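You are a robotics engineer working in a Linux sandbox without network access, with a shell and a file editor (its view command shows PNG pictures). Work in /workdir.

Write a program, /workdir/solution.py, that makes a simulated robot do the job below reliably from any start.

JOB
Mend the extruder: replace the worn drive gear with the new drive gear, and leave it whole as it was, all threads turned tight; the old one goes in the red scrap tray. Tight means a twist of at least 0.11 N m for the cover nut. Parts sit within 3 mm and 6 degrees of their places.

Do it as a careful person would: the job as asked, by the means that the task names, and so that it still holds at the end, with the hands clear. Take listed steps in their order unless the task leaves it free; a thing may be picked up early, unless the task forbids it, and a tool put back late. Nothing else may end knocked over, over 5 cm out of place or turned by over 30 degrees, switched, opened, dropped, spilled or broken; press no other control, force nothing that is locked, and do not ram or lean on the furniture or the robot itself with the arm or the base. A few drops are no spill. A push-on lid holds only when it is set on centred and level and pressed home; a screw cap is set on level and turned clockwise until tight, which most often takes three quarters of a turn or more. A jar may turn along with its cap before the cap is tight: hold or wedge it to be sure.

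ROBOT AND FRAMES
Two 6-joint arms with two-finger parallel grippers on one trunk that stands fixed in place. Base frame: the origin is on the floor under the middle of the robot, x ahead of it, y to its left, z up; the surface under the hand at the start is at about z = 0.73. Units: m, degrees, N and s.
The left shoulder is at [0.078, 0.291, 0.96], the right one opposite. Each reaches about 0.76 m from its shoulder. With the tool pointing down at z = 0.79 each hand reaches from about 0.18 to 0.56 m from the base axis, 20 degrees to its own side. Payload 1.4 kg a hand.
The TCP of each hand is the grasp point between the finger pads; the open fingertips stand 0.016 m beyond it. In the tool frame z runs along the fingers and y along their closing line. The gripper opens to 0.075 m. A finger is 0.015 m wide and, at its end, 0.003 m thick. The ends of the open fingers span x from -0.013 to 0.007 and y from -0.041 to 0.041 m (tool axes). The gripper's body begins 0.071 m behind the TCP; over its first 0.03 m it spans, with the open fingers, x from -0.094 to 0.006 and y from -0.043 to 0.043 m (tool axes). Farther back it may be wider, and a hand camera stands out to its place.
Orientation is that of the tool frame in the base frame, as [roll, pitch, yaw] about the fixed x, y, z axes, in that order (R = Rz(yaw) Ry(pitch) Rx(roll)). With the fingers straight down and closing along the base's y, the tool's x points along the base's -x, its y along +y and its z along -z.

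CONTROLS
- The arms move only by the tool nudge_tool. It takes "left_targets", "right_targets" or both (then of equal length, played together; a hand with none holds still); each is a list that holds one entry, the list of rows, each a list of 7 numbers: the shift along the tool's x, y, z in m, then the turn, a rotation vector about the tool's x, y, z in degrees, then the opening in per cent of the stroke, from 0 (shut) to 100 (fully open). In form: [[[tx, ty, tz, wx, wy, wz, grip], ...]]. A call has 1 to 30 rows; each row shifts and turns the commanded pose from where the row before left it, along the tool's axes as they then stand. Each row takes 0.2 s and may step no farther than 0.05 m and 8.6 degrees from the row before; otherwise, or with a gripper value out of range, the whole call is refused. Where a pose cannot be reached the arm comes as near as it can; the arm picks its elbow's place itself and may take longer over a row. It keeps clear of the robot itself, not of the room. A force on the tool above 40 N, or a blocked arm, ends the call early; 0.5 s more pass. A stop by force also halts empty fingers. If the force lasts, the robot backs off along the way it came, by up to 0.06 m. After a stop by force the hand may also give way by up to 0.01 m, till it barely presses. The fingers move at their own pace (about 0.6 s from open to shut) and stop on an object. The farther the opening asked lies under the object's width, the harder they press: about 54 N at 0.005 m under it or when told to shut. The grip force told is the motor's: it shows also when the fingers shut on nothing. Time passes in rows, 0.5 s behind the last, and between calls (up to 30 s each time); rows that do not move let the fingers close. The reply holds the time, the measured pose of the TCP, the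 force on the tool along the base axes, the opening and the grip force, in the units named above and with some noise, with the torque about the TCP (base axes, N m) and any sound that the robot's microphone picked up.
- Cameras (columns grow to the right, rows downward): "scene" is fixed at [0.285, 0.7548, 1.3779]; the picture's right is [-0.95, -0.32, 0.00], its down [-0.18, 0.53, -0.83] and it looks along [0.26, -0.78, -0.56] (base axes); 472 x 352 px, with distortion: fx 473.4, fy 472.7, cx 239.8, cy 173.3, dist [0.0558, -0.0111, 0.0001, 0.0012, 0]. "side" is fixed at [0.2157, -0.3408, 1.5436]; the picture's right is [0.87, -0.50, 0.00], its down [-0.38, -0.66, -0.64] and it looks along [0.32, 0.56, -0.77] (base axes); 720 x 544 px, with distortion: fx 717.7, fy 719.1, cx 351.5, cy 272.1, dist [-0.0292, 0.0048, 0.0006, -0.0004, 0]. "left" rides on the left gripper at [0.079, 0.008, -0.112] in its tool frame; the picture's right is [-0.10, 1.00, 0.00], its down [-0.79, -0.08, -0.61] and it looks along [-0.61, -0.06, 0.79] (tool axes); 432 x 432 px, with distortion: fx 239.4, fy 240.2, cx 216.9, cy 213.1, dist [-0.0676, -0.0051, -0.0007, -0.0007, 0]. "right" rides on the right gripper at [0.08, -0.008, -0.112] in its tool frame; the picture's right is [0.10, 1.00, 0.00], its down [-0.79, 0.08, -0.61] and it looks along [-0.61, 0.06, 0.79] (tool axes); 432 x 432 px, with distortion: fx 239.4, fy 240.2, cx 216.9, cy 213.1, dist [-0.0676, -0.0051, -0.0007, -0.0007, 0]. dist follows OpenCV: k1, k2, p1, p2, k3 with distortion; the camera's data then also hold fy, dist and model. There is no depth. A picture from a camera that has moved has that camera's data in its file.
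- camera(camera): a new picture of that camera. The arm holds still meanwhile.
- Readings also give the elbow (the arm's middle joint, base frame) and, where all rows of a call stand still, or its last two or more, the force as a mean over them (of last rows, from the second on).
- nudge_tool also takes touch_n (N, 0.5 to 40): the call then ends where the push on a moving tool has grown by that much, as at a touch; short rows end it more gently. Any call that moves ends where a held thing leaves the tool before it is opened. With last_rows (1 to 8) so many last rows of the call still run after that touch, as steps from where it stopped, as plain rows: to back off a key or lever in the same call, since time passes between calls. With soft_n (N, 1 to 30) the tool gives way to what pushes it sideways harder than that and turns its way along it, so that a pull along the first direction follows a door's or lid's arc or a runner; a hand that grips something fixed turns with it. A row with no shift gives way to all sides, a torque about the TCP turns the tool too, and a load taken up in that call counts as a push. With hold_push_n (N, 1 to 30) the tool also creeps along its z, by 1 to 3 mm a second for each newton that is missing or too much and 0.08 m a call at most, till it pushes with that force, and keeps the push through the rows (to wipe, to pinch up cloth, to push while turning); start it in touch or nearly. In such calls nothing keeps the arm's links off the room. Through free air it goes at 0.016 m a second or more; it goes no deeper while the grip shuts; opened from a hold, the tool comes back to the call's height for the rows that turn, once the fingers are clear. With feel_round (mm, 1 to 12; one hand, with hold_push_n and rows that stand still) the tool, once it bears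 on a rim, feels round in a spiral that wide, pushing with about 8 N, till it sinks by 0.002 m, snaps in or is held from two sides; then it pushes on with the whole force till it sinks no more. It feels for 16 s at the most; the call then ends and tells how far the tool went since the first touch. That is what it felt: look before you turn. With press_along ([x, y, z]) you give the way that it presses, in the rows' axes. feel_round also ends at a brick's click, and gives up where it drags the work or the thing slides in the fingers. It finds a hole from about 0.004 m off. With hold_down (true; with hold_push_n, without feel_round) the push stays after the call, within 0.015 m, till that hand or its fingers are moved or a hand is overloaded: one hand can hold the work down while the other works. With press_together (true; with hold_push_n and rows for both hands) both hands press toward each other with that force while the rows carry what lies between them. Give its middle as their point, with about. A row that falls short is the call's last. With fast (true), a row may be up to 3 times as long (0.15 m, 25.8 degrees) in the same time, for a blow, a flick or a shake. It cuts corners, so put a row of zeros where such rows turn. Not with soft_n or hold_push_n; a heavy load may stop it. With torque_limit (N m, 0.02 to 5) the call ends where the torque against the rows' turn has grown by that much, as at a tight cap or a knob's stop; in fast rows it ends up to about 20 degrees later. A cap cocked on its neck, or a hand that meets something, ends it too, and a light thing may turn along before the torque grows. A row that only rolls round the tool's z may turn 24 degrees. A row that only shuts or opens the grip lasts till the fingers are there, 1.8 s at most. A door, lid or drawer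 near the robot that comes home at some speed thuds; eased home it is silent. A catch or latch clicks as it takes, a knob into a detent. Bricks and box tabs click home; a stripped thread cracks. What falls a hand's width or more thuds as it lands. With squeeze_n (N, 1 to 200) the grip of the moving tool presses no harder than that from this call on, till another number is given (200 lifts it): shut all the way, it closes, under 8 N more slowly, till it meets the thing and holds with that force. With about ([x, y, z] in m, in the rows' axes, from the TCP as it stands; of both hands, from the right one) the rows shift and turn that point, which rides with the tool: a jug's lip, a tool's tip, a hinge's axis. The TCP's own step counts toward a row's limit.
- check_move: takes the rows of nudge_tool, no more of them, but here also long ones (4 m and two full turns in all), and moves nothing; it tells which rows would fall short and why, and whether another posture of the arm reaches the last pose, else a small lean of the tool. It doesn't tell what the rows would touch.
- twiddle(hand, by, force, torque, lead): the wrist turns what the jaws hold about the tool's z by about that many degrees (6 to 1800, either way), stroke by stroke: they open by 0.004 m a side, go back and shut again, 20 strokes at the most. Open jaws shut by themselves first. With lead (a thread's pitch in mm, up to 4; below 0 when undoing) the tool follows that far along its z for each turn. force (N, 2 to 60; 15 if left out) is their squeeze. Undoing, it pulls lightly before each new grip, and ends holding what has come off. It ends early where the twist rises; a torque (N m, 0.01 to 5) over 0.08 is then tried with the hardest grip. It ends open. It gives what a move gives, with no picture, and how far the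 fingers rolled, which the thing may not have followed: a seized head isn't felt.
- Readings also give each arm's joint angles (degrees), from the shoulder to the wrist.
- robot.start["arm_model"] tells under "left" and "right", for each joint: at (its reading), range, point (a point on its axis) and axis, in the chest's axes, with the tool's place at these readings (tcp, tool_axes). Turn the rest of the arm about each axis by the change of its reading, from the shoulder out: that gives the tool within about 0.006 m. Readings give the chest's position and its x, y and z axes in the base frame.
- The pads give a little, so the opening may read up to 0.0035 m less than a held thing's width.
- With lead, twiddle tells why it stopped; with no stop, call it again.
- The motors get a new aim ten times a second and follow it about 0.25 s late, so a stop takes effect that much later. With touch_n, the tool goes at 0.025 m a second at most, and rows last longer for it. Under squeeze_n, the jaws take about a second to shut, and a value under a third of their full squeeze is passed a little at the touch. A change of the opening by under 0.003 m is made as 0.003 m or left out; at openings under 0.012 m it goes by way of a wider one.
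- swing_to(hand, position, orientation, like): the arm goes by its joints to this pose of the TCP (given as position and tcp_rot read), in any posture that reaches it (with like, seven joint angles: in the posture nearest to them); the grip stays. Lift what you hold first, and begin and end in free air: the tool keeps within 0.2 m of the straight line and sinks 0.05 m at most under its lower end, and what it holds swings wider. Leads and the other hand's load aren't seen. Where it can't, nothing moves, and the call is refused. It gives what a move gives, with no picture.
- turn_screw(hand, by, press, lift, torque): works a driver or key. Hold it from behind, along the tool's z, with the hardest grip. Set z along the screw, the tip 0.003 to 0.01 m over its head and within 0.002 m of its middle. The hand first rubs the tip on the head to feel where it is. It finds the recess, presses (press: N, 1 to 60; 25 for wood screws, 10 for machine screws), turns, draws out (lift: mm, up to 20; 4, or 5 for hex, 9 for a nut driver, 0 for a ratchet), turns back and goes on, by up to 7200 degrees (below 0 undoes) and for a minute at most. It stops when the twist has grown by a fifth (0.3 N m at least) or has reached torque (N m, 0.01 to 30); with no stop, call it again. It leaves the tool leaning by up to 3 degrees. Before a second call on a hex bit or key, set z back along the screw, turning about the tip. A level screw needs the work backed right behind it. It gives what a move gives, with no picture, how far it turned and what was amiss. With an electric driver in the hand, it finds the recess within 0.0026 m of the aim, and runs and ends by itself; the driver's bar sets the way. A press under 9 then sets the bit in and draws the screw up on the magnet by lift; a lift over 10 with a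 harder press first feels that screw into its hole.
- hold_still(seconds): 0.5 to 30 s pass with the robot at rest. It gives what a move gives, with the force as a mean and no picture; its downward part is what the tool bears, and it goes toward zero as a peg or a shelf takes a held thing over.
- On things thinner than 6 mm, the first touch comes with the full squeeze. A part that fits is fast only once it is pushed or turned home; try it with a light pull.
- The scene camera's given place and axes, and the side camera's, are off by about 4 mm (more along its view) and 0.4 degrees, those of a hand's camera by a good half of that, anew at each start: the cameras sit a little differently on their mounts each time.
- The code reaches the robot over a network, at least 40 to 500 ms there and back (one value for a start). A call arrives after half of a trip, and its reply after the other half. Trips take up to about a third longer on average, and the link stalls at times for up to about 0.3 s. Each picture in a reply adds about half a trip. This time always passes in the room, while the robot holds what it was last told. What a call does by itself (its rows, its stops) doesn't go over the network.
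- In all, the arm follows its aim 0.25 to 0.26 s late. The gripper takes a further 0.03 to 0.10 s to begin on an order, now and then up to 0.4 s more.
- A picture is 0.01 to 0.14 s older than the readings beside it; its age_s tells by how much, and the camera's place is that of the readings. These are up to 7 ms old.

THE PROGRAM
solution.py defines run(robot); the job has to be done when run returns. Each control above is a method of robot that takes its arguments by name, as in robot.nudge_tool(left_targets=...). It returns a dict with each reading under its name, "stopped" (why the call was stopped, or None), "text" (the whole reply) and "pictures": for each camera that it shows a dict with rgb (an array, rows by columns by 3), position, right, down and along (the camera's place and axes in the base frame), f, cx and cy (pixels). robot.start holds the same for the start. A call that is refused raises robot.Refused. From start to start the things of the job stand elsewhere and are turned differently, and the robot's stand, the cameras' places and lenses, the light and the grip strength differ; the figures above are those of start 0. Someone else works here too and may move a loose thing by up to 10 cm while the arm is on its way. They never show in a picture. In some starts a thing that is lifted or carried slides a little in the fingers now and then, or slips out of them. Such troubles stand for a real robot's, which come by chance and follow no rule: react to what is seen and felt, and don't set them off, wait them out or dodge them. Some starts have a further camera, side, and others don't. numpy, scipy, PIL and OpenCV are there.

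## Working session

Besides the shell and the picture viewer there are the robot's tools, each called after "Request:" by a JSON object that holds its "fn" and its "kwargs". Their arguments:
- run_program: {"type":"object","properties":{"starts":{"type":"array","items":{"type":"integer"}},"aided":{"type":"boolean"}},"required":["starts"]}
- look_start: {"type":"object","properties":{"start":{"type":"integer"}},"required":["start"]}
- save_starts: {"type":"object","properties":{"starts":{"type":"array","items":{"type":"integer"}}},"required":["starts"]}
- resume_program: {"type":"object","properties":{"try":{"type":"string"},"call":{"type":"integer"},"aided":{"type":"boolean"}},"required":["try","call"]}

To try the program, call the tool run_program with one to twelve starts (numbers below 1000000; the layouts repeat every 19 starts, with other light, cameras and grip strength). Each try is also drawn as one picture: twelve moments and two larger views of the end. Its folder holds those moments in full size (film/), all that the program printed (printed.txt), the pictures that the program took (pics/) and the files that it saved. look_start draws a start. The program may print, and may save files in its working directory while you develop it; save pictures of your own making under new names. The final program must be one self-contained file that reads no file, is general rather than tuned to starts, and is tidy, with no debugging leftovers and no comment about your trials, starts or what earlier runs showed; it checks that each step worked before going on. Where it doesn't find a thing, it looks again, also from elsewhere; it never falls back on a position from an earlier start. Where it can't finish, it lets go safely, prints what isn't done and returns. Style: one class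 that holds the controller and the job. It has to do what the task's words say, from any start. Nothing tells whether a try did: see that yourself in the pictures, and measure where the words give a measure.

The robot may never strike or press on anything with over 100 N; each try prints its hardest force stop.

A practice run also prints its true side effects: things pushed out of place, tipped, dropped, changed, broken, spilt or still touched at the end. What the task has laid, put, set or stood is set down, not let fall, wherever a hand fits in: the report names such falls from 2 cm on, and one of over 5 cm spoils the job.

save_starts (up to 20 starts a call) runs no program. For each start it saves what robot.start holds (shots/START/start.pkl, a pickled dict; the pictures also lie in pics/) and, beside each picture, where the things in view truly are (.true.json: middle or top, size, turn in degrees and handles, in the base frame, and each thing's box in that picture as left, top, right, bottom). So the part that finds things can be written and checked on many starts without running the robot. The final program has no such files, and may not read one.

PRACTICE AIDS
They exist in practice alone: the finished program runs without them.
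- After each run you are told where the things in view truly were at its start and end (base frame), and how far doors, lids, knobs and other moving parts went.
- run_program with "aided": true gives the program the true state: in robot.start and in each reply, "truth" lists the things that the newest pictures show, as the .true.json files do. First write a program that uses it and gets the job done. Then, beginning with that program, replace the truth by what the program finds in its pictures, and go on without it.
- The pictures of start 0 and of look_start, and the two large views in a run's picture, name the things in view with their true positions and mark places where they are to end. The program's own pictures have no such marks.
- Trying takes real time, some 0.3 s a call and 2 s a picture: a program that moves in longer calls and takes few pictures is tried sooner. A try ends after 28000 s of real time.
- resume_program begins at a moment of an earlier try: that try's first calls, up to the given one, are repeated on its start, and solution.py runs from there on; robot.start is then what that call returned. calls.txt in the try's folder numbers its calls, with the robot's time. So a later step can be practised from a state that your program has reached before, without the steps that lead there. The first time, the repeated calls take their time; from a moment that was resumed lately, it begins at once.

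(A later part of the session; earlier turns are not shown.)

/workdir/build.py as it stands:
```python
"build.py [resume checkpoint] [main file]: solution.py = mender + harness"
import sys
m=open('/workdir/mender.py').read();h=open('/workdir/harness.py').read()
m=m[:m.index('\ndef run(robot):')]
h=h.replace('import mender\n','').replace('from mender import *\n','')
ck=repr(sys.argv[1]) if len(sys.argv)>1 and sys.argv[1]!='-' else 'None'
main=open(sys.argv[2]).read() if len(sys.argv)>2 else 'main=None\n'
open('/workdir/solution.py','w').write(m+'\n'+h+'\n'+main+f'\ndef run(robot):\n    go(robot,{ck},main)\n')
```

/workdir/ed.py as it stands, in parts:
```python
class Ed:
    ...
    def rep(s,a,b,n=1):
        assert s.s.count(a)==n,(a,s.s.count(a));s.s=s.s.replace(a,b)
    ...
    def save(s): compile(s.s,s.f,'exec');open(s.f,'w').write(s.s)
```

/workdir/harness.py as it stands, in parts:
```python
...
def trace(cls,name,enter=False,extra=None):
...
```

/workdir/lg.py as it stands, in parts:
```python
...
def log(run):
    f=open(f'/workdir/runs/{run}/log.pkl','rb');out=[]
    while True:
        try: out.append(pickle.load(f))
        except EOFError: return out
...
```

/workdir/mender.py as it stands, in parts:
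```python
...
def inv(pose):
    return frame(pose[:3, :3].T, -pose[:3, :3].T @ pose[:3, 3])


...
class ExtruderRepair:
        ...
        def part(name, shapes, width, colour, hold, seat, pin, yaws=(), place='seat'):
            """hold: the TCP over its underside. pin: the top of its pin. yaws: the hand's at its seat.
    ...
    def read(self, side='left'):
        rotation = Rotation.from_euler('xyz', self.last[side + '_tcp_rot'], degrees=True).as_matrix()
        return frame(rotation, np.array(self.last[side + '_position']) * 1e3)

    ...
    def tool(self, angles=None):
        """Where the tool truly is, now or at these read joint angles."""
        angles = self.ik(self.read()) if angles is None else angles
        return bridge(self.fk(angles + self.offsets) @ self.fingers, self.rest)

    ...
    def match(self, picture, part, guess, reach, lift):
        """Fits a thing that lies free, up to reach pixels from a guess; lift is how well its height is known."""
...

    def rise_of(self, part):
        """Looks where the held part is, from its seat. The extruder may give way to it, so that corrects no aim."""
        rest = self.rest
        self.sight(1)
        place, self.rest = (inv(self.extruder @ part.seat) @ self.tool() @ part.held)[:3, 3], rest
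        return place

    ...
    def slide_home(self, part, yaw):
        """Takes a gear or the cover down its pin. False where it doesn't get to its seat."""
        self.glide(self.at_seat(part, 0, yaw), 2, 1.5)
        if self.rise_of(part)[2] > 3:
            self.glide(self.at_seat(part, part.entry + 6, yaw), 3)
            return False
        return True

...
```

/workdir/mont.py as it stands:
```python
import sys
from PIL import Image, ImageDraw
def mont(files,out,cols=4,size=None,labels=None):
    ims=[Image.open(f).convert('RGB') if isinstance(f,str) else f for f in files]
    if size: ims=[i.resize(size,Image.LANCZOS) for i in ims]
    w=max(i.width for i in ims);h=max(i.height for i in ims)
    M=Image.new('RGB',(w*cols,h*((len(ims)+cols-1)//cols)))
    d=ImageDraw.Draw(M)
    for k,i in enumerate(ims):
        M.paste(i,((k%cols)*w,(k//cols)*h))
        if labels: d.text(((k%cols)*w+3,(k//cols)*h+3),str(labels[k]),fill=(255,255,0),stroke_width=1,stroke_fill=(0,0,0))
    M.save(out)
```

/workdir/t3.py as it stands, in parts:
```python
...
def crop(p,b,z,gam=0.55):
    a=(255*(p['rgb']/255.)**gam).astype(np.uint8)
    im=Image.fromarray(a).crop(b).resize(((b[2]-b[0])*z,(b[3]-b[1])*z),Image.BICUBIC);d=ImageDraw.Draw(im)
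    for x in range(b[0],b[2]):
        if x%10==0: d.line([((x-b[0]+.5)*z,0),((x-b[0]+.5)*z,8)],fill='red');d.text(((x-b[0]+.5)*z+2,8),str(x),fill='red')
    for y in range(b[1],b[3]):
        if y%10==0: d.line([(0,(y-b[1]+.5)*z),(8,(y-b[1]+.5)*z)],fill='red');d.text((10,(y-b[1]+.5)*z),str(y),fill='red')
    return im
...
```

```bash
cd /workdir; cp mender.py mender_v4.py; cat ed.py; cat > e7.py <<'E'
from ed import *
e=Ed()
e.rep('''    def rise_of(self, part):
''','''    def from_seat(self, part):
        return (inv(self.extruder @ part.seat) @ self.tool() @ part.held)[:3, 3]

    def rise_of(self, part):
''')
e.rep("place, self.rest = (inv(self.extruder @ part.seat) @ self.tool() @ part.held)[:3, 3], rest","place, self.rest = self.from_seat(part), rest")
e.rep('''        if self.rise_of(part)[2] > 3:
''','''        if min(self.rise_of(part)[2], self.from_seat(part)[2]) > 3:  # the cover hides much, so the arm's word counts too
''')
e.save()
E
python3 e7.py; diff mender_v4.py mender.py; python3 build.py -; python3 -c "import ast;ast.parse(open('solution.py').read())"
```

```text
class Ed:
    def __init__(s,f='/workdir/mender.py'): s.f=f;s.s=open(f).read()
    def rep(s,a,b,n=1):
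        assert s.s.count(a)==n,(a,s.s.count(a));s.s=s.s.replace(a,b)
    def between(s,a,b,new):
        assert s.s.count(a)==1,(a,s.s.count(a));i=s.s.index(a);k=s.s.index(b,i+1);s.s=s.s[:i]+new+s.s[k:]
    def save(s): compile(s.s,s.f,'exec');open(s.f,'w').write(s.s)
1115a1116,1118
>     def from_seat(self, part):
>         return (inv(self.extruder @ part.seat) @ self.tool() @ part.held)[:3, 3]
> 
1120c1123
<         place, self.rest = (inv(self.extruder @ part.seat) @ self.tool() @ part.held)[:3, 3], rest
---
>         place, self.rest = self.from_seat(part), rest
1208c1211
<         if self.rise_of(part)[2] > 3:
---
>         if min(self.rise_of(part)[2], self.from_seat(part)[2]) > 3:  # the cover hides much, so the arm's word counts too
```

```bash
cd /workdir; cp mender.py solution.py; grep -n "truth\|open(" solution.py
```

```text
(no output)
```

Request:
{"fn": "run_program", "kwargs": {"starts": [38,39,40,41,42,43,44,45,46,47,48,49]}}

```text
start 38: the program ran to its end; ended at 871 s after 290 calls; force stops 0; side effects: none; picture: runs/036_start38/film.png
truly, at the start (base frame, m): new drive gear middle [0.47, -0.035, 0.747], turned -105.0 degrees; extruder cover middle [0.525, 0.13, 0.804], turned -90.0 degrees; cover nut middle [0.525, 0.165, 0.815], turned -90.0 degrees; cover nut middle [0.525, 0.095, 0.815], turned -90.0 degrees; feed wheel middle [0.525, 0.13, 0.819], turned -90.0 degrees; red scrap tray top [0.577, -0.01, 0.743], turned 153.0 degrees; extruder body middle [0.525, 0.13, 0.78], turned -90.0 degrees; printer repair board middle [0.535, 0.13, 0.741], turned -90.0 degrees; scrap tray middle [0.577, -0.01, 0.75], turned 153.0 degrees
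truly, at the end (base frame, m): new drive gear middle [0.525, 0.13, 0.791], turned -158.0 degrees; extruder cover middle [0.526, 0.13, 0.804], turned -91.0 degrees; cover nut middle [0.526, 0.165, 0.815], turned -108.0 degrees; cover nut middle [0.524, 0.095, 0.815], turned -120.0 degrees; feed wheel middle [0.525, 0.13, 0.819], turned -93.0 degrees; worn drive gear middle [0.573, 0.002, 0.751], turned -15.0 degrees; red scrap tray top [0.577, -0.01, 0.743], turned 152.0 degrees; extruder body middle [0.525, 0.13, 0.78], turned -91.0 degrees; printer repair board middle [0.535, 0.13, 0.741], turned -90.0 degrees; scrap tray middle [0.577, -0.01, 0.75], turned 152.0 degrees; extruder leaflet middle [0.806, 0.156, 0.863], turned -94.0 degrees; yellow bench cloth middle [0.606, -0.333, 0.749], its own corners [[0.542, -0.266, 0.739], [0.591, -0.337, 0.73], [0.579, -0.379, 0.742], [0.66, -0.262, 0.731]], 25% lying open
The extruder is mended.

start 39: the program ran to its end; ended at 896 s after 311 calls; force stops 0; side effects: none; picture: runs/036_start39/film.png
truly, at the start (base frame, m): new drive gear middle [0.443, -0.023, 0.747], turned 61.0 degrees; extruder cover middle [0.525, 0.18, 0.804], turned -90.0 degrees; cover nut middle [0.525, 0.215, 0.815], turned -90.0 degrees; cover nut middle [0.525, 0.145, 0.815], turned -90.0 degrees; feed wheel middle [0.525, 0.18, 0.819], turned -90.0 degrees; red scrap tray top [0.548, 0.059, 0.743], turned 156.0 degrees; extruder body middle [0.525, 0.18, 0.78], turned -90.0 degrees; printer repair board middle [0.535, 0.18, 0.741], turned -90.0 degrees; scrap tray middle [0.548, 0.059, 0.75], turned 156.0 degrees
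truly, at the end (base frame, m): new drive gear middle [0.525, 0.18, 0.791], turned 9.0 degrees; extruder cover middle [0.525, 0.181, 0.804], turned -91.0 degrees; cover nut middle [0.526, 0.215, 0.815], turned -123.0 degrees; cover nut middle [0.524, 0.145, 0.815], turned -123.0 degrees; feed wheel middle [0.525, 0.18, 0.819], turned -92.0 degrees; worn drive gear middle [0.54, 0.068, 0.751], turned -28.0 degrees; red scrap tray top [0.548, 0.059, 0.743], turned 156.0 degrees; extruder body middle [0.525, 0.18, 0.78], turned -91.0 degrees; printer repair board middle [0.535, 0.18, 0.741], turned -90.0 degrees; scrap tray middle [0.548, 0.059, 0.75], turned 156.0 degrees; extruder leaflet middle [0.785, 0.111, 0.863], turned -86.0 degrees; yellow bench cloth middle [0.606, -0.283, 0.749], its own corners [[0.542, -0.216, 0.739], [0.591, -0.287, 0.73], [0.579, -0.329, 0.742], [0.66, -0.212, 0.731]], 25% lying open
The extruder is mended.

start 40: the program ran to its end; ended at 800 s after 301 calls; force stops 0; side effects: none; picture: runs/036_start40/film.png
truly, at the start (base frame, m): new drive gear middle [0.468, 0.091, 0.747], turned -175.0 degrees; extruder cover middle [0.525, 0.18, 0.804], turned -90.0 degrees; cover nut middle [0.525, 0.215, 0.815], turned -90.0 degrees; cover nut middle [0.525, 0.145, 0.815], turned -90.0 degrees; feed wheel middle [0.525, 0.18, 0.819], turned -90.0 degrees; red scrap tray top [0.546, 0.044, 0.743], turned -175.0 degrees; extruder body middle [0.525, 0.18, 0.78], turned -90.0 degrees; printer repair board middle [0.535, 0.18, 0.741], turned -90.0 degrees; scrap tray middle [0.546, 0.044, 0.75], turned -175.0 degrees
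truly, at the end (base frame, m): new drive gear middle [0.525, 0.18, 0.791], turned 123.0 degrees; extruder cover middle [0.525, 0.181, 0.804], turned -91.0 degrees; cover nut middle [0.526, 0.215, 0.815], turned -125.0 degrees; cover nut middle [0.524, 0.145, 0.815], turned -119.0 degrees; feed wheel middle [0.525, 0.18, 0.819], turned -92.0 degrees; worn drive gear middle [0.535, 0.048, 0.751], turned -28.0 degrees; red scrap tray top [0.546, 0.044, 0.743], turned -175.0 degrees; extruder body middle [0.525, 0.18, 0.78], turned -91.0 degrees; printer repair board middle [0.535, 0.18, 0.741], turned -90.0 degrees; scrap tray middle [0.546, 0.044, 0.75], turned -175.0 degrees; extruder leaflet middle [0.805, 0.18, 0.863], turned -80.0 degrees; yellow bench cloth middle [0.606, -0.283, 0.749], its own corners [[0.542, -0.216, 0.739], [0.591, -0.287, 0.73], [0.579, -0.329, 0.742], [0.66, -0.212, 0.731]], 25% lying open
The extruder is mended.

start 41: the program ran to its end; ended at 917 s after 362 calls; force stops 0; side effects: none; picture: runs/036_start41/film.png
truly, at the start (base frame, m): new drive gear middle [0.462, 0.046, 0.747], turned 175.0 degrees; extruder cover middle [0.525, 0.08, 0.804], turned -90.0 degrees; cover nut middle [0.525, 0.115, 0.815], turned -90.0 degrees; cover nut middle [0.525, 0.045, 0.815], turned -90.0 degrees; feed wheel middle [0.525, 0.08, 0.819], turned -90.0 degrees; red scrap tray top [0.559, -0.099, 0.743], turned 21.0 degrees; extruder body middle [0.525, 0.08, 0.78], turned -90.0 degrees; printer repair board middle [0.535, 0.08, 0.741], turned -90.0 degrees; scrap tray middle [0.559, -0.099, 0.75], turned 21.0 degrees
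truly, at the end (base frame, m): new drive gear middle [0.525, 0.08, 0.791], turned 88.0 degrees; extruder cover middle [0.526, 0.081, 0.804], turned -91.0 degrees; cover nut middle [0.526, 0.115, 0.815], turned -120.0 degrees; cover nut middle [0.524, 0.045, 0.815], turned -127.0 degrees; feed wheel middle [0.525, 0.08, 0.819], turned -93.0 degrees; worn drive gear middle [0.554, -0.105, 0.751], turned -54.0 degrees; red scrap tray top [0.559, -0.099, 0.743], turned 21.0 degrees; extruder body middle [0.525, 0.08, 0.78], turned -91.0 degrees; printer repair board middle [0.535, 0.08, 0.741], turned -90.0 degrees; scrap tray middle [0.559, -0.099, 0.75], turned 21.0 degrees; extruder leaflet middle [0.783, 0.101, 0.863], turned -92.0 degrees; yellow bench cloth middle [0.606, -0.383, 0.749], its own corners [[0.542, -0.316, 0.739], [0.591, -0.387, 0.73], [0.579, -0.429, 0.742], [0.66, -0.312, 0.731]], 25% lying open
The extruder is mended.

start 42: the program ran to its end; ended at 1017 s after 357 calls; force stops 0; side effects: none; picture: runs/036_start42/film.png
truly, at the start (base frame, m): new drive gear middle [0.396, 0.028, 0.737], turned -93.0 degrees; extruder cover middle [0.525, 0.08, 0.804], turned -90.0 degrees; cover nut middle [0.525, 0.115, 0.815], turned -90.0 degrees; cover nut middle [0.525, 0.045, 0.815], turned -90.0 degrees; feed wheel middle [0.525, 0.08, 0.819], turned -90.0 degrees; red scrap tray top [0.595, -0.041, 0.743], turned -101.0 degrees; extruder body middle [0.525, 0.08, 0.78], turned -90.0 degrees; printer repair board middle [0.535, 0.08, 0.741], turned -90.0 degrees; scrap tray middle [0.595, -0.041, 0.75], turned -101.0 degrees
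truly, at the end (base frame, m): new drive gear middle [0.525, 0.08, 0.791], turned 148.0 degrees; extruder cover middle [0.526, 0.08, 0.804], turned -91.0 degrees; cover nut middle [0.526, 0.115, 0.815], turned -114.0 degrees; cover nut middle [0.525, 0.045, 0.815], turned -133.0 degrees; feed wheel middle [0.525, 0.08, 0.819], turned -92.0 degrees; worn drive gear middle [0.608, -0.027, 0.751], turned -31.0 degrees; red scrap tray top [0.595, -0.041, 0.743], turned -101.0 degrees; extruder body middle [0.525, 0.08, 0.78], turned -91.0 degrees; printer repair board middle [0.535, 0.08, 0.741], turned -90.0 degrees; scrap tray middle [0.595, -0.041, 0.75], turned -101.0 degrees; extruder leaflet middle [0.78, 0.08, 0.863], turned -90.0 degrees; yellow bench cloth middle [0.606, -0.383, 0.749], its own corners [[0.542, -0.316, 0.739], [0.591, -0.387, 0.73], [0.579, -0.429, 0.742], [0.66, -0.312, 0.731]], 25% lying open
The extruder is mended.

start 43: the program ran to its end; ended at 959 s after 317 calls; force stops 0; side effects: none; picture: runs/036_start43/film.png
truly, at the start (base frame, m): new drive gear middle [0.425, 0.019, 0.747], turned -55.0 degrees; extruder cover middle [0.525, 0.18, 0.804], turned -90.0 degrees; cover nut middle [0.525, 0.215, 0.815], turned -90.0 degrees; cover nut middle [0.525, 0.145, 0.815], turned -90.0 degrees; feed wheel middle [0.525, 0.18, 0.819], turned -90.0 degrees; red scrap tray top [0.575, -0.02, 0.743], turned -90.0 degrees; extruder body middle [0.525, 0.18, 0.78], turned -90.0 degrees; printer repair board middle [0.535, 0.18, 0.741], turned -90.0 degrees; scrap tray middle [0.575, -0.02, 0.75], turned -90.0 degrees
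truly, at the end (base frame, m): new drive gear middle [0.525, 0.18, 0.791], turned -102.0 degrees; extruder cover middle [0.525, 0.18, 0.804], turned -91.0 degrees; cover nut middle [0.526, 0.215, 0.815], turned -119.0 degrees; cover nut middle [0.524, 0.145, 0.815], turned -123.0 degrees; feed wheel middle [0.525, 0.18, 0.819], turned -92.0 degrees; worn drive gear middle [0.579, -0.005, 0.751], turned -3.0 degrees; red scrap tray top [0.575, -0.02, 0.743], turned -90.0 degrees; extruder body middle [0.525, 0.18, 0.78], turned -91.0 degrees; printer repair board middle [0.535, 0.18, 0.741], turned -90.0 degrees; scrap tray middle [0.575, -0.02, 0.75], turned -90.0 degrees; extruder leaflet middle [0.811, 0.222, 0.863], turned -92.0 degrees; yellow bench cloth middle [0.606, -0.283, 0.749], its own corners [[0.542, -0.216, 0.739], [0.591, -0.287, 0.73], [0.579, -0.329, 0.742], [0.66, -0.212, 0.731]], 25% lying open
Trying again: the cover is not where it should be.
The extruder is mended.

start 44: the program ran to its end; ended at 930 s after 352 calls; force stops 0; side effects: none; picture: runs/036_start44/film.png
truly, at the start (base frame, m): new drive gear middle [0.395, 0.014, 0.737], turned 88.0 degrees; extruder cover middle [0.525, 0.08, 0.804], turned -90.0 degrees; cover nut middle [0.525, 0.115, 0.815], turned -90.0 degrees; cover nut middle [0.525, 0.045, 0.815], turned -90.0 degrees; feed wheel middle [0.525, 0.08, 0.819], turned -90.0 degrees; red scrap tray top [0.575, -0.12, 0.743], turned -90.0 degrees; extruder body middle [0.525, 0.08, 0.78], turned -90.0 degrees; scrap tray middle [0.575, -0.12, 0.75], turned -90.0 degrees; printer repair board middle [0.535, 0.08, 0.741], turned -90.0 degrees; yellow bench cloth middle [0.606, -0.383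, 0.749], its own corners [[0.542, -0.316, 0.739], [0.591, -0.387, 0.73], [0.579, -0.429, 0.742], [0.66, -0.312, 0.731]], 25% lying open
truly, at the end (base frame, m): new drive gear middle [0.525, 0.08, 0.791], turned -2.0 degrees; extruder cover middle [0.525, 0.081, 0.804], turned -90.0 degrees; cover nut middle [0.525, 0.115, 0.815], turned -121.0 degrees; cover nut middle [0.524, 0.045, 0.815], turned -88.0 degrees; feed wheel middle [0.525, 0.08, 0.819], turned -91.0 degrees; worn drive gear middle [0.584, -0.107, 0.751], turned -38.0 degrees; red scrap tray top [0.575, -0.12, 0.743], turned -90.0 degrees; extruder body middle [0.525, 0.08, 0.78], turned -91.0 degrees; printer repair board middle [0.535, 0.08, 0.741], turned -90.0 degrees; scrap tray middle [0.575, -0.12, 0.75], turned -90.0 degrees; extruder leaflet middle [0.842, 0.042, 0.863], turned -83.0 degrees; yellow bench cloth middle [0.606, -0.383, 0.749], its own corners [[0.542, -0.316, 0.739], [0.591, -0.387, 0.73], [0.579, -0.429, 0.742], [0.66, -0.312, 0.731]], 25% lying open
The extruder is mended.

start 45: the program ran to its end; ended at 844 s after 295 calls; force stops 0; side effects: none; picture: runs/036_start45/film.png
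truly, at the start (base frame, m): new drive gear middle [0.455, 0.189, 0.747], turned -66.0 degrees; extruder cover middle [0.525, 0.13, 0.804], turned -90.0 degrees; cover nut middle [0.525, 0.165, 0.815], turned -90.0 degrees; cover nut middle [0.525, 0.095, 0.815], turned -90.0 degrees; feed wheel middle [0.525, 0.13, 0.819], turned -90.0 degrees; red scrap tray top [0.572, 0.005, 0.743], turned -117.0 degrees; extruder body middle [0.525, 0.13, 0.78], turned -90.0 degrees; scrap tray middle [0.572, 0.005, 0.75], turned -117.0 degrees; printer repair board middle [0.535, 0.13, 0.741], turned -90.0 degrees
truly, at the end (base frame, m): new drive gear middle [0.524, 0.13, 0.791], turned -142.0 degrees; extruder cover middle [0.525, 0.13, 0.804], turned -90.0 degrees; cover nut middle [0.525, 0.165, 0.815], turned -131.0 degrees; cover nut middle [0.524, 0.095, 0.815], turned -126.0 degrees; feed wheel middle [0.525, 0.13, 0.819], turned -96.0 degrees; worn drive gear middle [0.58, 0.019, 0.751], turned -29.0 degrees; red scrap tray top [0.572, 0.005, 0.743], turned -117.0 degrees; extruder body middle [0.525, 0.13, 0.78], turned -91.0 degrees; printer repair board middle [0.535, 0.13, 0.741], turned -90.0 degrees; scrap tray middle [0.572, 0.005, 0.75], turned -117.0 degrees; extruder leaflet middle [0.779, 0.236, 0.863], turned -93.0 degrees; yellow bench cloth middle [0.606, -0.333, 0.749], its own corners [[0.542, -0.266, 0.739], [0.591, -0.337, 0.73], [0.579, -0.379, 0.742], [0.66, -0.262, 0.731]], 25% lying open
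The extruder is mended.

start 46: the program ran to its end; ended at 826 s after 337 calls; force stops 0; side effects: none; picture: runs/036_start46/film.png
truly, at the start (base frame, m): new drive gear middle [0.46, 0.022, 0.747], turned -28.0 degrees; extruder cover middle [0.525, 0.08, 0.804], turned -90.0 degrees; cover nut middle [0.525, 0.115, 0.815], turned -90.0 degrees; cover nut middle [0.525, 0.045, 0.815], turned -90.0 degrees; feed wheel middle [0.525, 0.08, 0.819], turned -90.0 degrees; red scrap tray top [0.573, -0.078, 0.743], turned -132.0 degrees; extruder body middle [0.525, 0.08, 0.78], turned -90.0 degrees; scrap tray middle [0.573, -0.078, 0.75], turned -132.0 degrees; printer repair board middle [0.535, 0.08, 0.741], turned -90.0 degrees
truly, at the end (base frame, m): new drive gear middle [0.525, 0.08, 0.791], turned -85.0 degrees; extruder cover middle [0.525, 0.08, 0.804], turned -90.0 degrees; cover nut middle [0.526, 0.115, 0.815], turned -152.0 degrees; cover nut middle [0.524, 0.045, 0.815], turned -136.0 degrees; feed wheel middle [0.525, 0.08, 0.819], turned -91.0 degrees; red scrap tray top [0.573, -0.078, 0.743], turned -132.0 degrees; extruder body middle [0.525, 0.08, 0.78], turned -91.0 degrees; printer repair board middle [0.535, 0.08, 0.741], turned -90.0 degrees; scrap tray middle [0.573, -0.078, 0.75], turned -132.0 degrees; extruder leaflet middle [0.812, 0.053, 0.863], turned -91.0 degrees; yellow bench cloth middle [0.606, -0.383, 0.749], its own corners [[0.542, -0.316, 0.739], [0.591, -0.387, 0.73], [0.579, -0.429, 0.742], [0.66, -0.312, 0.731]], 25% lying open
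Trying again: the cover nut 2 is not where it should be.
Trying again: the cover nut 2 is not where it should be.
The extruder is mended.

start 47: the program ran to its end; ended at 815 s after 321 calls; force stops 0; side effects: none; picture: runs/036_start47/film.png
truly, at the start (base frame, m): new drive gear middle [0.442, 0.116, 0.747], turned -62.0 degrees; extruder cover middle [0.525, 0.08, 0.804], turned -90.0 degrees; cover nut middle [0.525, 0.115, 0.815], turned -90.0 degrees; cover nut middle [0.525, 0.045, 0.815], turned -90.0 degrees; feed wheel middle [0.525, 0.08, 0.819], turned -90.0 degrees; red scrap tray top [0.566, -0.066, 0.743], turned -105.0 degrees; extruder body middle [0.525, 0.08, 0.78], turned -90.0 degrees; scrap tray middle [0.566, -0.066, 0.75], turned -105.0 degrees; printer repair board middle [0.535, 0.08, 0.741], turned -90.0 degrees; yellow bench cloth middle [0.606, -0.383, 0.749], its own corners [[0.542, -0.316, 0.739], [0.591, -0.387, 0.73], [0.579, -0.429, 0.742], [0.66, -0.312, 0.731]], 25% lying open
truly, at the end (base frame, m): new drive gear middle [0.524, 0.081, 0.791], turned -127.0 degrees; extruder cover middle [0.525, 0.081, 0.804], turned -90.0 degrees; cover nut middle [0.525, 0.115, 0.815], turned -120.0 degrees; cover nut middle [0.525, 0.045, 0.815], turned -118.0 degrees; feed wheel middle [0.525, 0.08, 0.819], turned -94.0 degrees; worn drive gear middle [0.576, -0.05, 0.751], turned -49.0 degrees; red scrap tray top [0.566, -0.066, 0.743], turned -105.0 degrees; extruder body middle [0.525, 0.08, 0.78], turned -90.0 degrees; printer repair board middle [0.535, 0.08, 0.741], turned -90.0 degrees; scrap tray middle [0.566, -0.066, 0.75], turned -105.0 degrees; extruder leaflet middle [0.784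, 0.155, 0.863], turned -89.0 degrees; yellow bench cloth middle [0.606, -0.383, 0.749], its own corners [[0.542, -0.316, 0.739], [0.591, -0.387, 0.73], [0.579, -0.429, 0.742], [0.66, -0.312, 0.731]], 25% lying open
Trying again: the cover is not where it should be.
The extruder is mended.

start 48: the program ran to its end; ended at 774 s after 297 calls; force stops 0; side effects: none; picture: runs/036_start48/film.png
truly, at the start (base frame, m): new drive gear middle [0.442, 0.021, 0.747], turned 6.0 degrees; extruder cover middle [0.525, 0.13, 0.804], turned -90.0 degrees; cover nut middle [0.525, 0.165, 0.815], turned -90.0 degrees; cover nut middle [0.525, 0.095, 0.815], turned -90.0 degrees; feed wheel middle [0.525, 0.13, 0.819], turned -90.0 degrees; red scrap tray top [0.567, -0.039, 0.743], turned -170.0 degrees; extruder body middle [0.525, 0.13, 0.78], turned -90.0 degrees; printer repair board middle [0.535, 0.13, 0.741], turned -90.0 degrees; scrap tray middle [0.567, -0.039, 0.75], turned -170.0 degrees
truly, at the end (base frame, m): new drive gear middle [0.525, 0.13, 0.791], turned -49.0 degrees; extruder cover middle [0.525, 0.131, 0.804], turned -90.0 degrees; cover nut middle [0.526, 0.165, 0.815], turned -123.0 degrees; cover nut middle [0.524, 0.095, 0.815], turned -124.0 degrees; feed wheel middle [0.525, 0.13, 0.819], turned -92.0 degrees; red scrap tray top [0.567, -0.039, 0.743], turned -170.0 degrees; extruder body middle [0.525, 0.13, 0.78], turned -91.0 degrees; printer repair board middle [0.535, 0.13, 0.741], turned -90.0 degrees; scrap tray middle [0.567, -0.039, 0.75], turned -170.0 degrees; extruder leaflet middle [0.818, 0.153, 0.863], turned -77.0 degrees; yellow bench cloth middle [0.606, -0.333, 0.749], its own corners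 [[0.542, -0.266, 0.739], [0.591, -0.337, 0.73], [0.579, -0.379, 0.742], [0.66, -0.262, 0.731]], 25% lying open
The extruder is mended.

start 49: the program ran to its end; ended at 810 s after 322 calls; force stops 0; side effects: none; picture: runs/036_start49/film.png
truly, at the start (base frame, m): new drive gear middle [0.524, 0.016, 0.747], turned -32.0 degrees; extruder cover middle [0.525, 0.13, 0.804], turned -90.0 degrees; cover nut middle [0.525, 0.165, 0.815], turned -90.0 degrees; cover nut middle [0.525, 0.095, 0.815], turned -90.0 degrees; feed wheel middle [0.525, 0.13, 0.819], turned -90.0 degrees; red scrap tray top [0.575, -0.07, 0.743], turned -90.0 degrees; extruder body middle [0.525, 0.13, 0.78], turned -90.0 degrees; printer repair board middle [0.535, 0.13, 0.741], turned -90.0 degrees; scrap tray middle [0.575, -0.07, 0.75], turned -90.0 degrees; yellow bench cloth middle [0.606, -0.333, 0.749], its own corners [[0.542, -0.266, 0.739], [0.591, -0.337, 0.73], [0.579, -0.379, 0.742], [0.66, -0.262, 0.731]], 25% lying open
truly, at the end (base frame, m): new drive gear middle [0.525, 0.13, 0.791], turned -75.0 degrees; extruder cover middle [0.525, 0.13, 0.804], turned -91.0 degrees; cover nut middle [0.526, 0.165, 0.815], turned -121.0 degrees; cover nut middle [0.524, 0.095, 0.815], turned -125.0 degrees; feed wheel middle [0.525, 0.13, 0.819], turned -92.0 degrees; worn drive gear middle [0.579, -0.058, 0.751], turned -33.0 degrees; red scrap tray top [0.575, -0.07, 0.743], turned -90.0 degrees; extruder body middle [0.525, 0.13, 0.78], turned -91.0 degrees; printer repair board middle [0.535, 0.13, 0.741], turned -90.0 degrees; scrap tray middle [0.575, -0.07, 0.75], turned -90.0 degrees; extruder leaflet middle [0.806, 0.126, 0.863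], turned -91.0 degrees; yellow bench cloth middle [0.606, -0.333, 0.749], its own corners [[0.542, -0.266, 0.739], [0.591, -0.337, 0.73], [0.579, -0.379, 0.742], [0.66, -0.262, 0.731]], 25% lying open
Trying again: the cover nut 1 is not where it should be.
The extruder is mended.
```

```bash
cd /workdir; ls runs/036_start44 runs/036_start44/film; wc runs/036_start44/calls.txt; tail -75 runs/036_start44/calls.txt | cut -c1-260
```

```text
runs/036_start44:
calls.txt
film
film.png
pics
printed.txt
solution.py

runs/036_start44/film:
00_0s.png
01_40s.png
02_66s.png
03_115s.png
04_156s.png
05_222s.png
06_281s.png
07_395s.png
08_493s.png
09_688s.png
10_811s.png
11_930s.png
 352 1408 7526 runs/036_start44/calls.txt
278 751.4 s nudge_tool
279 751.6 s camera
280 755.4 s nudge_tool
281 755.7 s camera
282 759.5 s nudge_tool
283 763.7 s nudge_tool
284 767.5 s nudge_tool
285 771.5 s nudge_tool
286 775.5 s nudge_tool
287 779.4 s nudge_tool
288 783.3 s nudge_tool
289 787.3 s nudge_tool
290 791.0 s nudge_tool
291 794.9 s nudge_tool
292 798.9 s nudge_tool
293 802.8 s nudge_tool
294 806.8 s nudge_tool
295 810.8 s nudge_tool
296 813.3 s nudge_tool
297 815.5 s nudge_tool
298 818.0 s nudge_tool
299 820.1 s nudge_tool
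300 822.7 s nudge_tool
301 824.8 s nudge_tool
302 827.3 s nudge_tool
303 829.5 s nudge_tool
304 832.0 s nudge_tool
305 834.1 s nudge_tool
306 836.6 s nudge_tool
307 838.8 s nudge_tool
308 841.3 s nudge_tool
309 842.9 s nudge_tool
310 843.9 s nudge_tool
311 845.2 s nudge_tool
312 846.5 s nudge_tool
313 847.8 s nudge_tool
314 849.2 s nudge_tool
315 850.5 s nudge_tool
316 851.8 s nudge_tool
317 854.1 s nudge_tool
318 860.7 s nudge_tool
319 860.9 s camera
320 864.7 s nudge_tool
321 864.9 s camera
322 866.3 s nudge_tool
323 866.5 s camera
324 872.9 s nudge_tool
325 873.1 s camera
326 876.8 s nudge_tool
327 877.0 s camera
328 880.5 s nudge_tool
329 880.7 s camera
330 885.0 s nudge_tool
331 885.2 s camera
332 888.9 s nudge_tool
333 889.1 s camera
334 892.6 s nudge_tool
335 892.8 s camera
336 896.2 s nudge_tool
337 896.4 s camera
338 899.7 s nudge_tool
339 906.5 s nudge_tool
340 908.8 s nudge_tool
341 909.0 s camera
342 913.3 s nudge_tool
343 915.2 s nudge_tool
344 917.6 s nudge_tool
345 917.8 s camera
346 918.4 s camera
347 921.5 s nudge_tool
348 921.7 s camera
349 924.5 s nudge_tool
350 926.8 s nudge_tool
351 928.0 s nudge_tool
352 930.3 s nudge_tool
```

View /workdir/runs/036_start46/film.png

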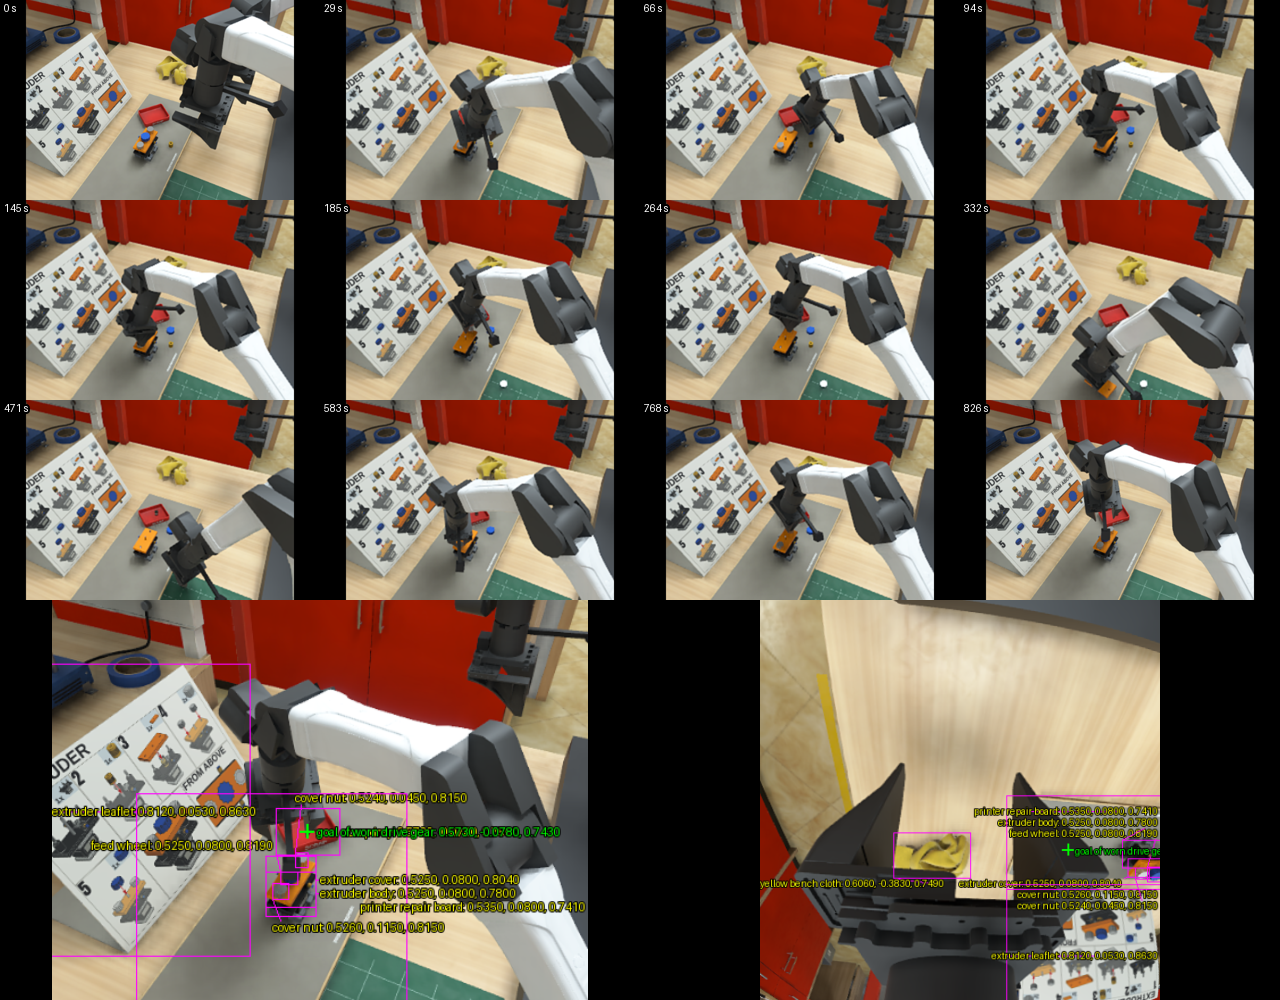

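```bash
cd /workdir; export OMP_NUM_THREADS=1; python3 - <<'E'
from PIL import Image
import glob
ims=[]
for r in('036_start46','036_start48'):
    fs=sorted(glob.glob(f'runs/{r}/film/*.png'))[-4:]
    ims+= [Image.open(f) for f in fs]
print(ims[0].size)
w,h=ims[0].size
o=Image.new('RGB',(4*330,2*330))
for k,i in enumerate(ims):
    o.paste(i.crop((w*.28,h*.35,w*.28+165,h*.35+165)).resize((330,330),Image.LANCZOS),(k%4*330,k//4*330))
o.save('pics/v.png')
E
cat > x2.py <<'E'
import glob,re,sys
from lg import *
for f in sorted(glob.glob('runs/035_*/trace.txt')):
    run=f[5:-10];L=open(f).read().split('\n');spans=[]
    for i,l in enumerate(L):
        m=re.match(r'\s*(\d+).*tighten\(cover nut (\d),.*\)$',l)
        if m:
            e=next(k for k in L[i+1:] if 'tighten' in k);spans.append((int(m[1]),int(e.split()[0]),int(m[2]),'True' in e))
    lg={n:r for n,k,kw,r in log(run) if any(a-1<=n<=b+3 for a,b,_,_ in spans)}
    for a,b,k,ok in spans:
        out=[]
        for n in range(a,b+2):
            T=[t for t in lg[n].get('truth') or [] if t['name']=='cover nut' and 'centre' in t];B=[t for t in lg[n].get('truth') or [] if t['name']=='extruder body']
            if T and B:
                t=sorted(T,key=lambda t:-t['centre'][1])[min(k-1,len(T)-1)];y='%.0f'%(t['yaw']-B[0]['yaw'])
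            else: y='?'
            out.append('%s:%.2f'%(y,lg[n]['left_moment'][2]))
        print(run[4:],k,ok,' '.join(out))
E
python3 x2.py
```

```text
(640, 400)
start14 1 False -8:-0.08 -8:-0.04 -7:0.09 -7:0.11 -7:0.24 -7:0.29 -7:-0.01
start14 1 True -9:-0.15 -9:-0.12 -7:0.12 -7:0.25 -7:0.31 -7:0.38 -7:0.04
start14 2 True -12:-0.15 -12:-0.04 -13:0.14 -17:0.28 -23:0.27 -27:0.32 -28:0.02
start20 1 True 17:-0.13 17:-0.03 19:0.13 19:0.25 19:0.29 19:0.34 19:-0.03
start20 2 True -10:-0.14 -10:-0.08 -12:0.12 -16:0.16 -17:0.18 -19:0.21 -25:0.28 -30:0.31 -30:-0.03
start22 1 False 8:-0.02 8:0.03 8:-0.01
start22 1 True 6:-0.12 6:-0.10 8:0.09 8:0.25 8:0.29 8:0.28 8:0.37 8:0.00
start22 2 True -22:-0.20 -22:-0.04 -23:0.21 -26:0.31 -32:0.34 -32:0.01
start27 1 True 11:-0.03 11:-0.07 13:0.09 13:0.17 13:0.16 13:0.27 13:0.26 13:0.32 13:0.39 13:-0.01
start27 2 True -9:-0.11 -9:-0.05 -11:0.11 -16:0.33 -21:0.27 -27:0.29 -32:0.35 -32:0.02
start28 1 True 7:-0.08 7:-0.04 9:0.13 9:0.20 9:0.24 9:0.28 9:0.29 9:0.38 9:0.04
start28 2 True -14:-0.12 -14:-0.04 -16:0.16 -21:0.24 -27:0.27 -32:0.33 -32:-0.02
start29 1 True 5:-0.05 5:-0.09 6:0.10 6:0.16 6:0.19 6:0.22 6:0.22 6:0.29 6:0.39 6:-0.01
start29 2 True -15:-0.11 -15:-0.04 -16:0.09 -20:0.17 -25:0.23 -31:0.27 -35:0.25 -41:0.32 -45:0.40 -45:-0.01
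start30 1 True -9:-0.06 -9:-0.04 -11:0.09 -16:0.20 -18:0.13 -18:0.15 -22:0.23 -27:0.32 -32:0.35 -32:-0.02
start30 2 True -19:-0.19 -19:-0.08 -20:0.12 -23:0.26 -28:0.37 -34:0.35 -34:0.00
start31 1 True -6:-0.11 -6:-0.05 -8:0.15 -13:0.20 -18:0.28 -24:0.32 -24:0.02
start31 2 True -18:-0.07 -18:0.00 -20:0.21 -25:0.38 -30:0.34 -30:0.00
start33 1 True -11:-0.08 -11:-0.04 -9:0.11 -9:0.21 -9:0.25 -9:0.31 -9:0.31 -9:-0.01
start33 2 True -15:-0.14 -15:-0.06 -17:0.06 -22:0.22 -27:0.30 -33:0.44 -33:0.00
start34 1 True 8:-0.15 8:-0.05 10:0.12 10:0.21 10:0.21 10:0.30 10:0.27 10:0.39 10:0.02
start34 2 True -17:-0.11 -17:-0.04 -19:0.15 -23:0.25 -28:0.26 -33:0.30 -38:0.40 -38:-0.02
start36 1 True 9:-0.12 9:-0.08 11:0.09 11:0.18 11:0.24 11:0.26 11:0.30 11:0.34 11:0.04
start36 2 True -24:-0.12 -24:0.00 -26:0.13 -31:0.19 -37:0.32 -41:0.33 -41:-0.02
start37 1 True -1:-0.10 -1:-0.03 0:0.16 0:0.36 0:0.18 0:0.30 0:0.26 0:0.34 0:0.31 0:0.00
start37 2 True -9:-0.13 -9:-0.06 -11:0.13 -16:0.22 -22:0.36 -27:0.36 -27:0.05
```

View /workdir/pics/v.png

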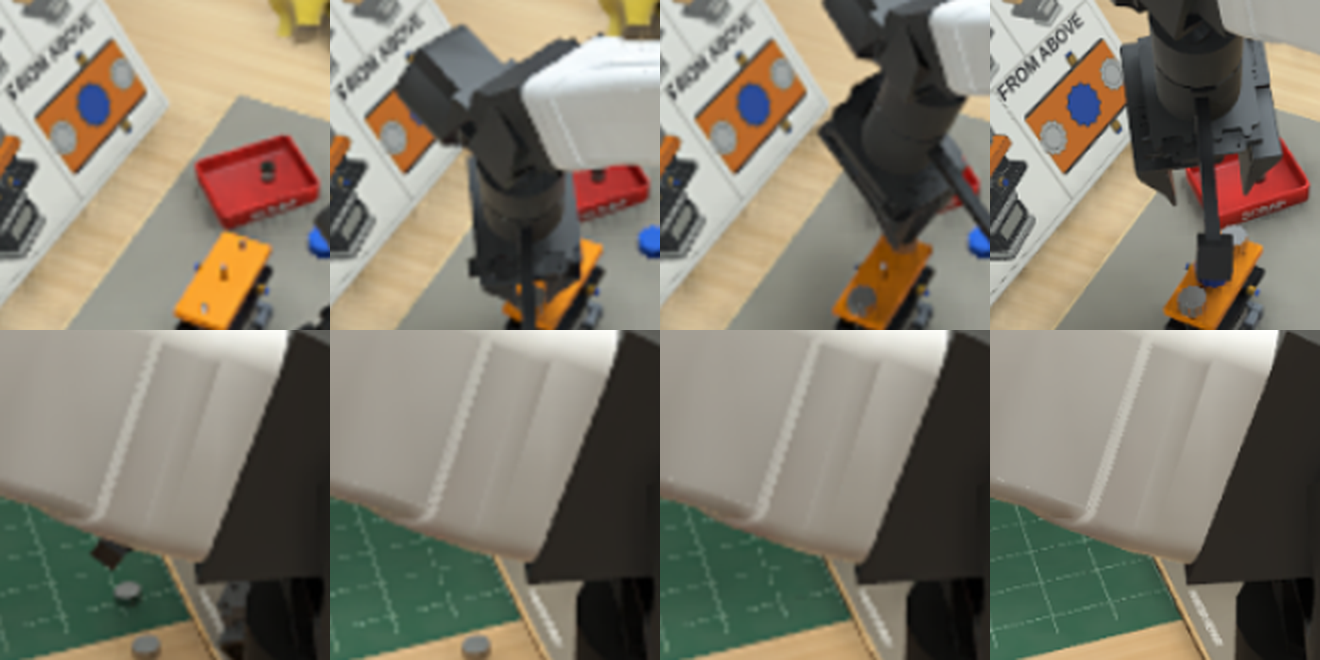

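```bash
cd /workdir; cat > probe.py <<'E'
import numpy as np
from scipy.spatial.transform import Rotation as R
def run(robot):
    def show(tag,r):
        T=[t for t in r.get('truth') or [] if t['name'] in('cover nut','extruder body') and 'centre' in t]
        print(tag,'M',r['left_moment'],'F',r['left_ft_force'],'w',r['left_width'],[(t['name'][-4:],t['centre'],t['yaw']) for t in T])
    show('start',robot.start)
    r=robot.camera(camera='left');show('pic',r)
    rot=R.from_euler('xyz',r['left_tcp_rot'],degrees=True).as_matrix()
    down=rot.T@[0,0,-1]
    lean=np.arccos(down[2]);back=15.5*np.sin(lean)-2*np.cos(lean)
    ahead=np.array([-rot[0,0],-rot[1,0],0]);ahead/=np.linalg.norm(ahead)
    about=[float(v) for v in rot.T@ahead*back/1e3]
    for sign,n in((1,6),(-1,16)):
        for k in range(n):
            r=robot.nudge_tool(left_targets=[[[0,0,0,*map(float,down*5*sign),0]]+[[0]*7]*2],about=about)
            show('%+d'%(5*sign),r)
E
cp probe.py solution.py; ls runs/036_start48/pics | tail -100 | tr '\n' ' '
```

```text
167_left.json 167_left.png 169_left.json 169_left.png 171_left.json 171_left.png 173_left.json 173_left.png 175_left.json 175_left.png 178_left.json 178_left.png 181_left.json 181_left.png 183_left.json 183_left.png 185_left.json 185_left.png 188_left.json 188_left.png 190_left.json 190_left.png 192_left.json 192_left.png 194_left.json 194_left.png 198_left.json 198_left.png 200_left.json 200_left.png 202_left.json 202_left.png 204_left.json 204_left.png 206_left.json 206_left.png 208_left.json 208_left.png 210_left.json 210_left.png 213_left.json 213_left.png 217_left.json 217_left.png 219_left.json 219_left.png 250_left.json 250_left.png 252_left.json 252_left.png 254_left.json 254_left.png 256_left.json 256_left.png 258_left.json 258_left.png 261_left.json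 261_left.png 263_left.json 263_left.png 265_left.json 265_left.png 267_left.json 267_left.png 269_left.json 269_left.png 273_left.json 273_left.png 275_left.json 275_left.png 277_left.json 277_left.png 309_left.json 309_left.png 311_left.json 311_left.png 313_left.json 313_left.png 315_left.json 315_left.png 317_left.json 317_left.png 319_left.json 319_left.png 322_left.json 322_left.png 324_left.json 324_left.png 326_left.json 326_left.png 328_left.json 328_left.png 332_left.json 332_left.png 336_left.json 336_left.png 337_left.json 337_left.png 339_left.json 339_left.png 
```

Request:
{"fn": "resume_program", "kwargs": {"try": "036_start44", "call": 316, "aided": true}}

```text
start 44: the program crashed; ended at 852 s after 1 calls; force stops 0; side effects: ex nut1 is still touched; picture: runs/037_start44/film.png
truly, at the start (base frame, m): new drive gear middle [0.395, 0.014, 0.737], turned 88.0 degrees; extruder cover middle [0.525, 0.08, 0.804], turned -90.0 degrees; cover nut middle [0.525, 0.115, 0.815], turned -90.0 degrees; cover nut middle [0.525, 0.045, 0.815], turned -90.0 degrees; feed wheel middle [0.525, 0.08, 0.819], turned -90.0 degrees; red scrap tray top [0.575, -0.12, 0.743], turned -90.0 degrees; extruder body middle [0.525, 0.08, 0.78], turned -90.0 degrees; scrap tray middle [0.575, -0.12, 0.75], turned -90.0 degrees; printer repair board middle [0.535, 0.08, 0.741], turned -90.0 degrees; yellow bench cloth middle [0.606, -0.383, 0.749], its own corners [[0.542, -0.316, 0.739], [0.591, -0.387, 0.73], [0.579, -0.429, 0.742], [0.66, -0.312, 0.731]], 25% lying open
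truly, at the end (base frame, m): new drive gear middle [0.525, 0.08, 0.791], turned -2.0 degrees; extruder cover middle [0.525, 0.081, 0.804], turned -90.0 degrees; cover nut middle [0.526, 0.115, 0.815], turned -121.0 degrees; cover nut middle [0.524, 0.045, 0.815], turned -88.0 degrees; feed wheel middle [0.561, 0.261, 0.745], turned -40.0 degrees; worn drive gear middle [0.584, -0.107, 0.751], turned -38.0 degrees; red scrap tray top [0.575, -0.12, 0.743], turned -90.0 degrees; extruder body middle [0.525, 0.08, 0.781], turned -91.0 degrees; printer repair board middle [0.535, 0.08, 0.741], turned -90.0 degrees; scrap tray middle [0.575, -0.12, 0.75], turned -90.0 degrees; extruder leaflet middle [0.842, 0.042, 0.863], turned -83.0 degrees; yellow bench cloth middle [0.606, -0.383, 0.749], its own corners [[0.542, -0.316, 0.739], [0.591, -0.387, 0.73], [0.579, -0.429, 0.742], [0.66, -0.312, 0.731]], 25% lying open
start M [-0.01, -0.07, 0.31] F [0.1, -1.1, -0.1] w 0.0214 [(' nut', [0.526, 0.115, 0.815], -121.0), (' nut', [0.524, 0.045, 0.815], -88.0), ('body', [0.525, 0.08, 0.781], -91.0)]
Traceback (most recent call last):
  File "solution.py", line 8, in run
    r=robot.camera(camera='left');show('pic',r)
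                                  ~~~~^^^^^^^^^
  File "solution.py", line 6, in show
    print(tag,'M',r['left_moment'],'F',r['left_ft_force'],'w',r['left_width'],[(t['name'][-4:],t['centre'],t['yaw']) for t in T])
                  ~^^^^^^^^^^^^^^^
KeyError: 'left_moment'
```

```bash
cd /workdir; sed -i "s/r=robot.camera(camera='left');show('pic',r)/robot.camera(camera='left');r=robot.start/" probe.py; cp probe.py solution.py; python3 - <<'E'
from PIL import Image
import glob
fs=sorted(glob.glob('runs/036_start48/pics/*_left.png'));print([f[-12:-9] for f in fs])
E
```

```text
['000', '004', '006', '009', '012', '015', '017', '020', '023', '025', '028', '029', '031', '036', '043', '045', '048', '072', '073', '075', '078', '084', '086', '088', '090', '113', '114', '116', '118', '124', '126', '128', '132', '138', '140', '142', '144', '148', '150', '158', '160', '162', '165', '167', '169', '171', '173', '175', '178', '181', '183', '185', '188', '190', '192', '194', '198', '200', '202', '204', '206', '208', '210', '213', '217', '219', '250', '252', '254', '256', '258', '261', '263', '265', '267', '269', '273', '275', '277', '309', '311', '313', '315', '317', '319', '322', '324', '326', '328', '332', '336', '337', '339']
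```

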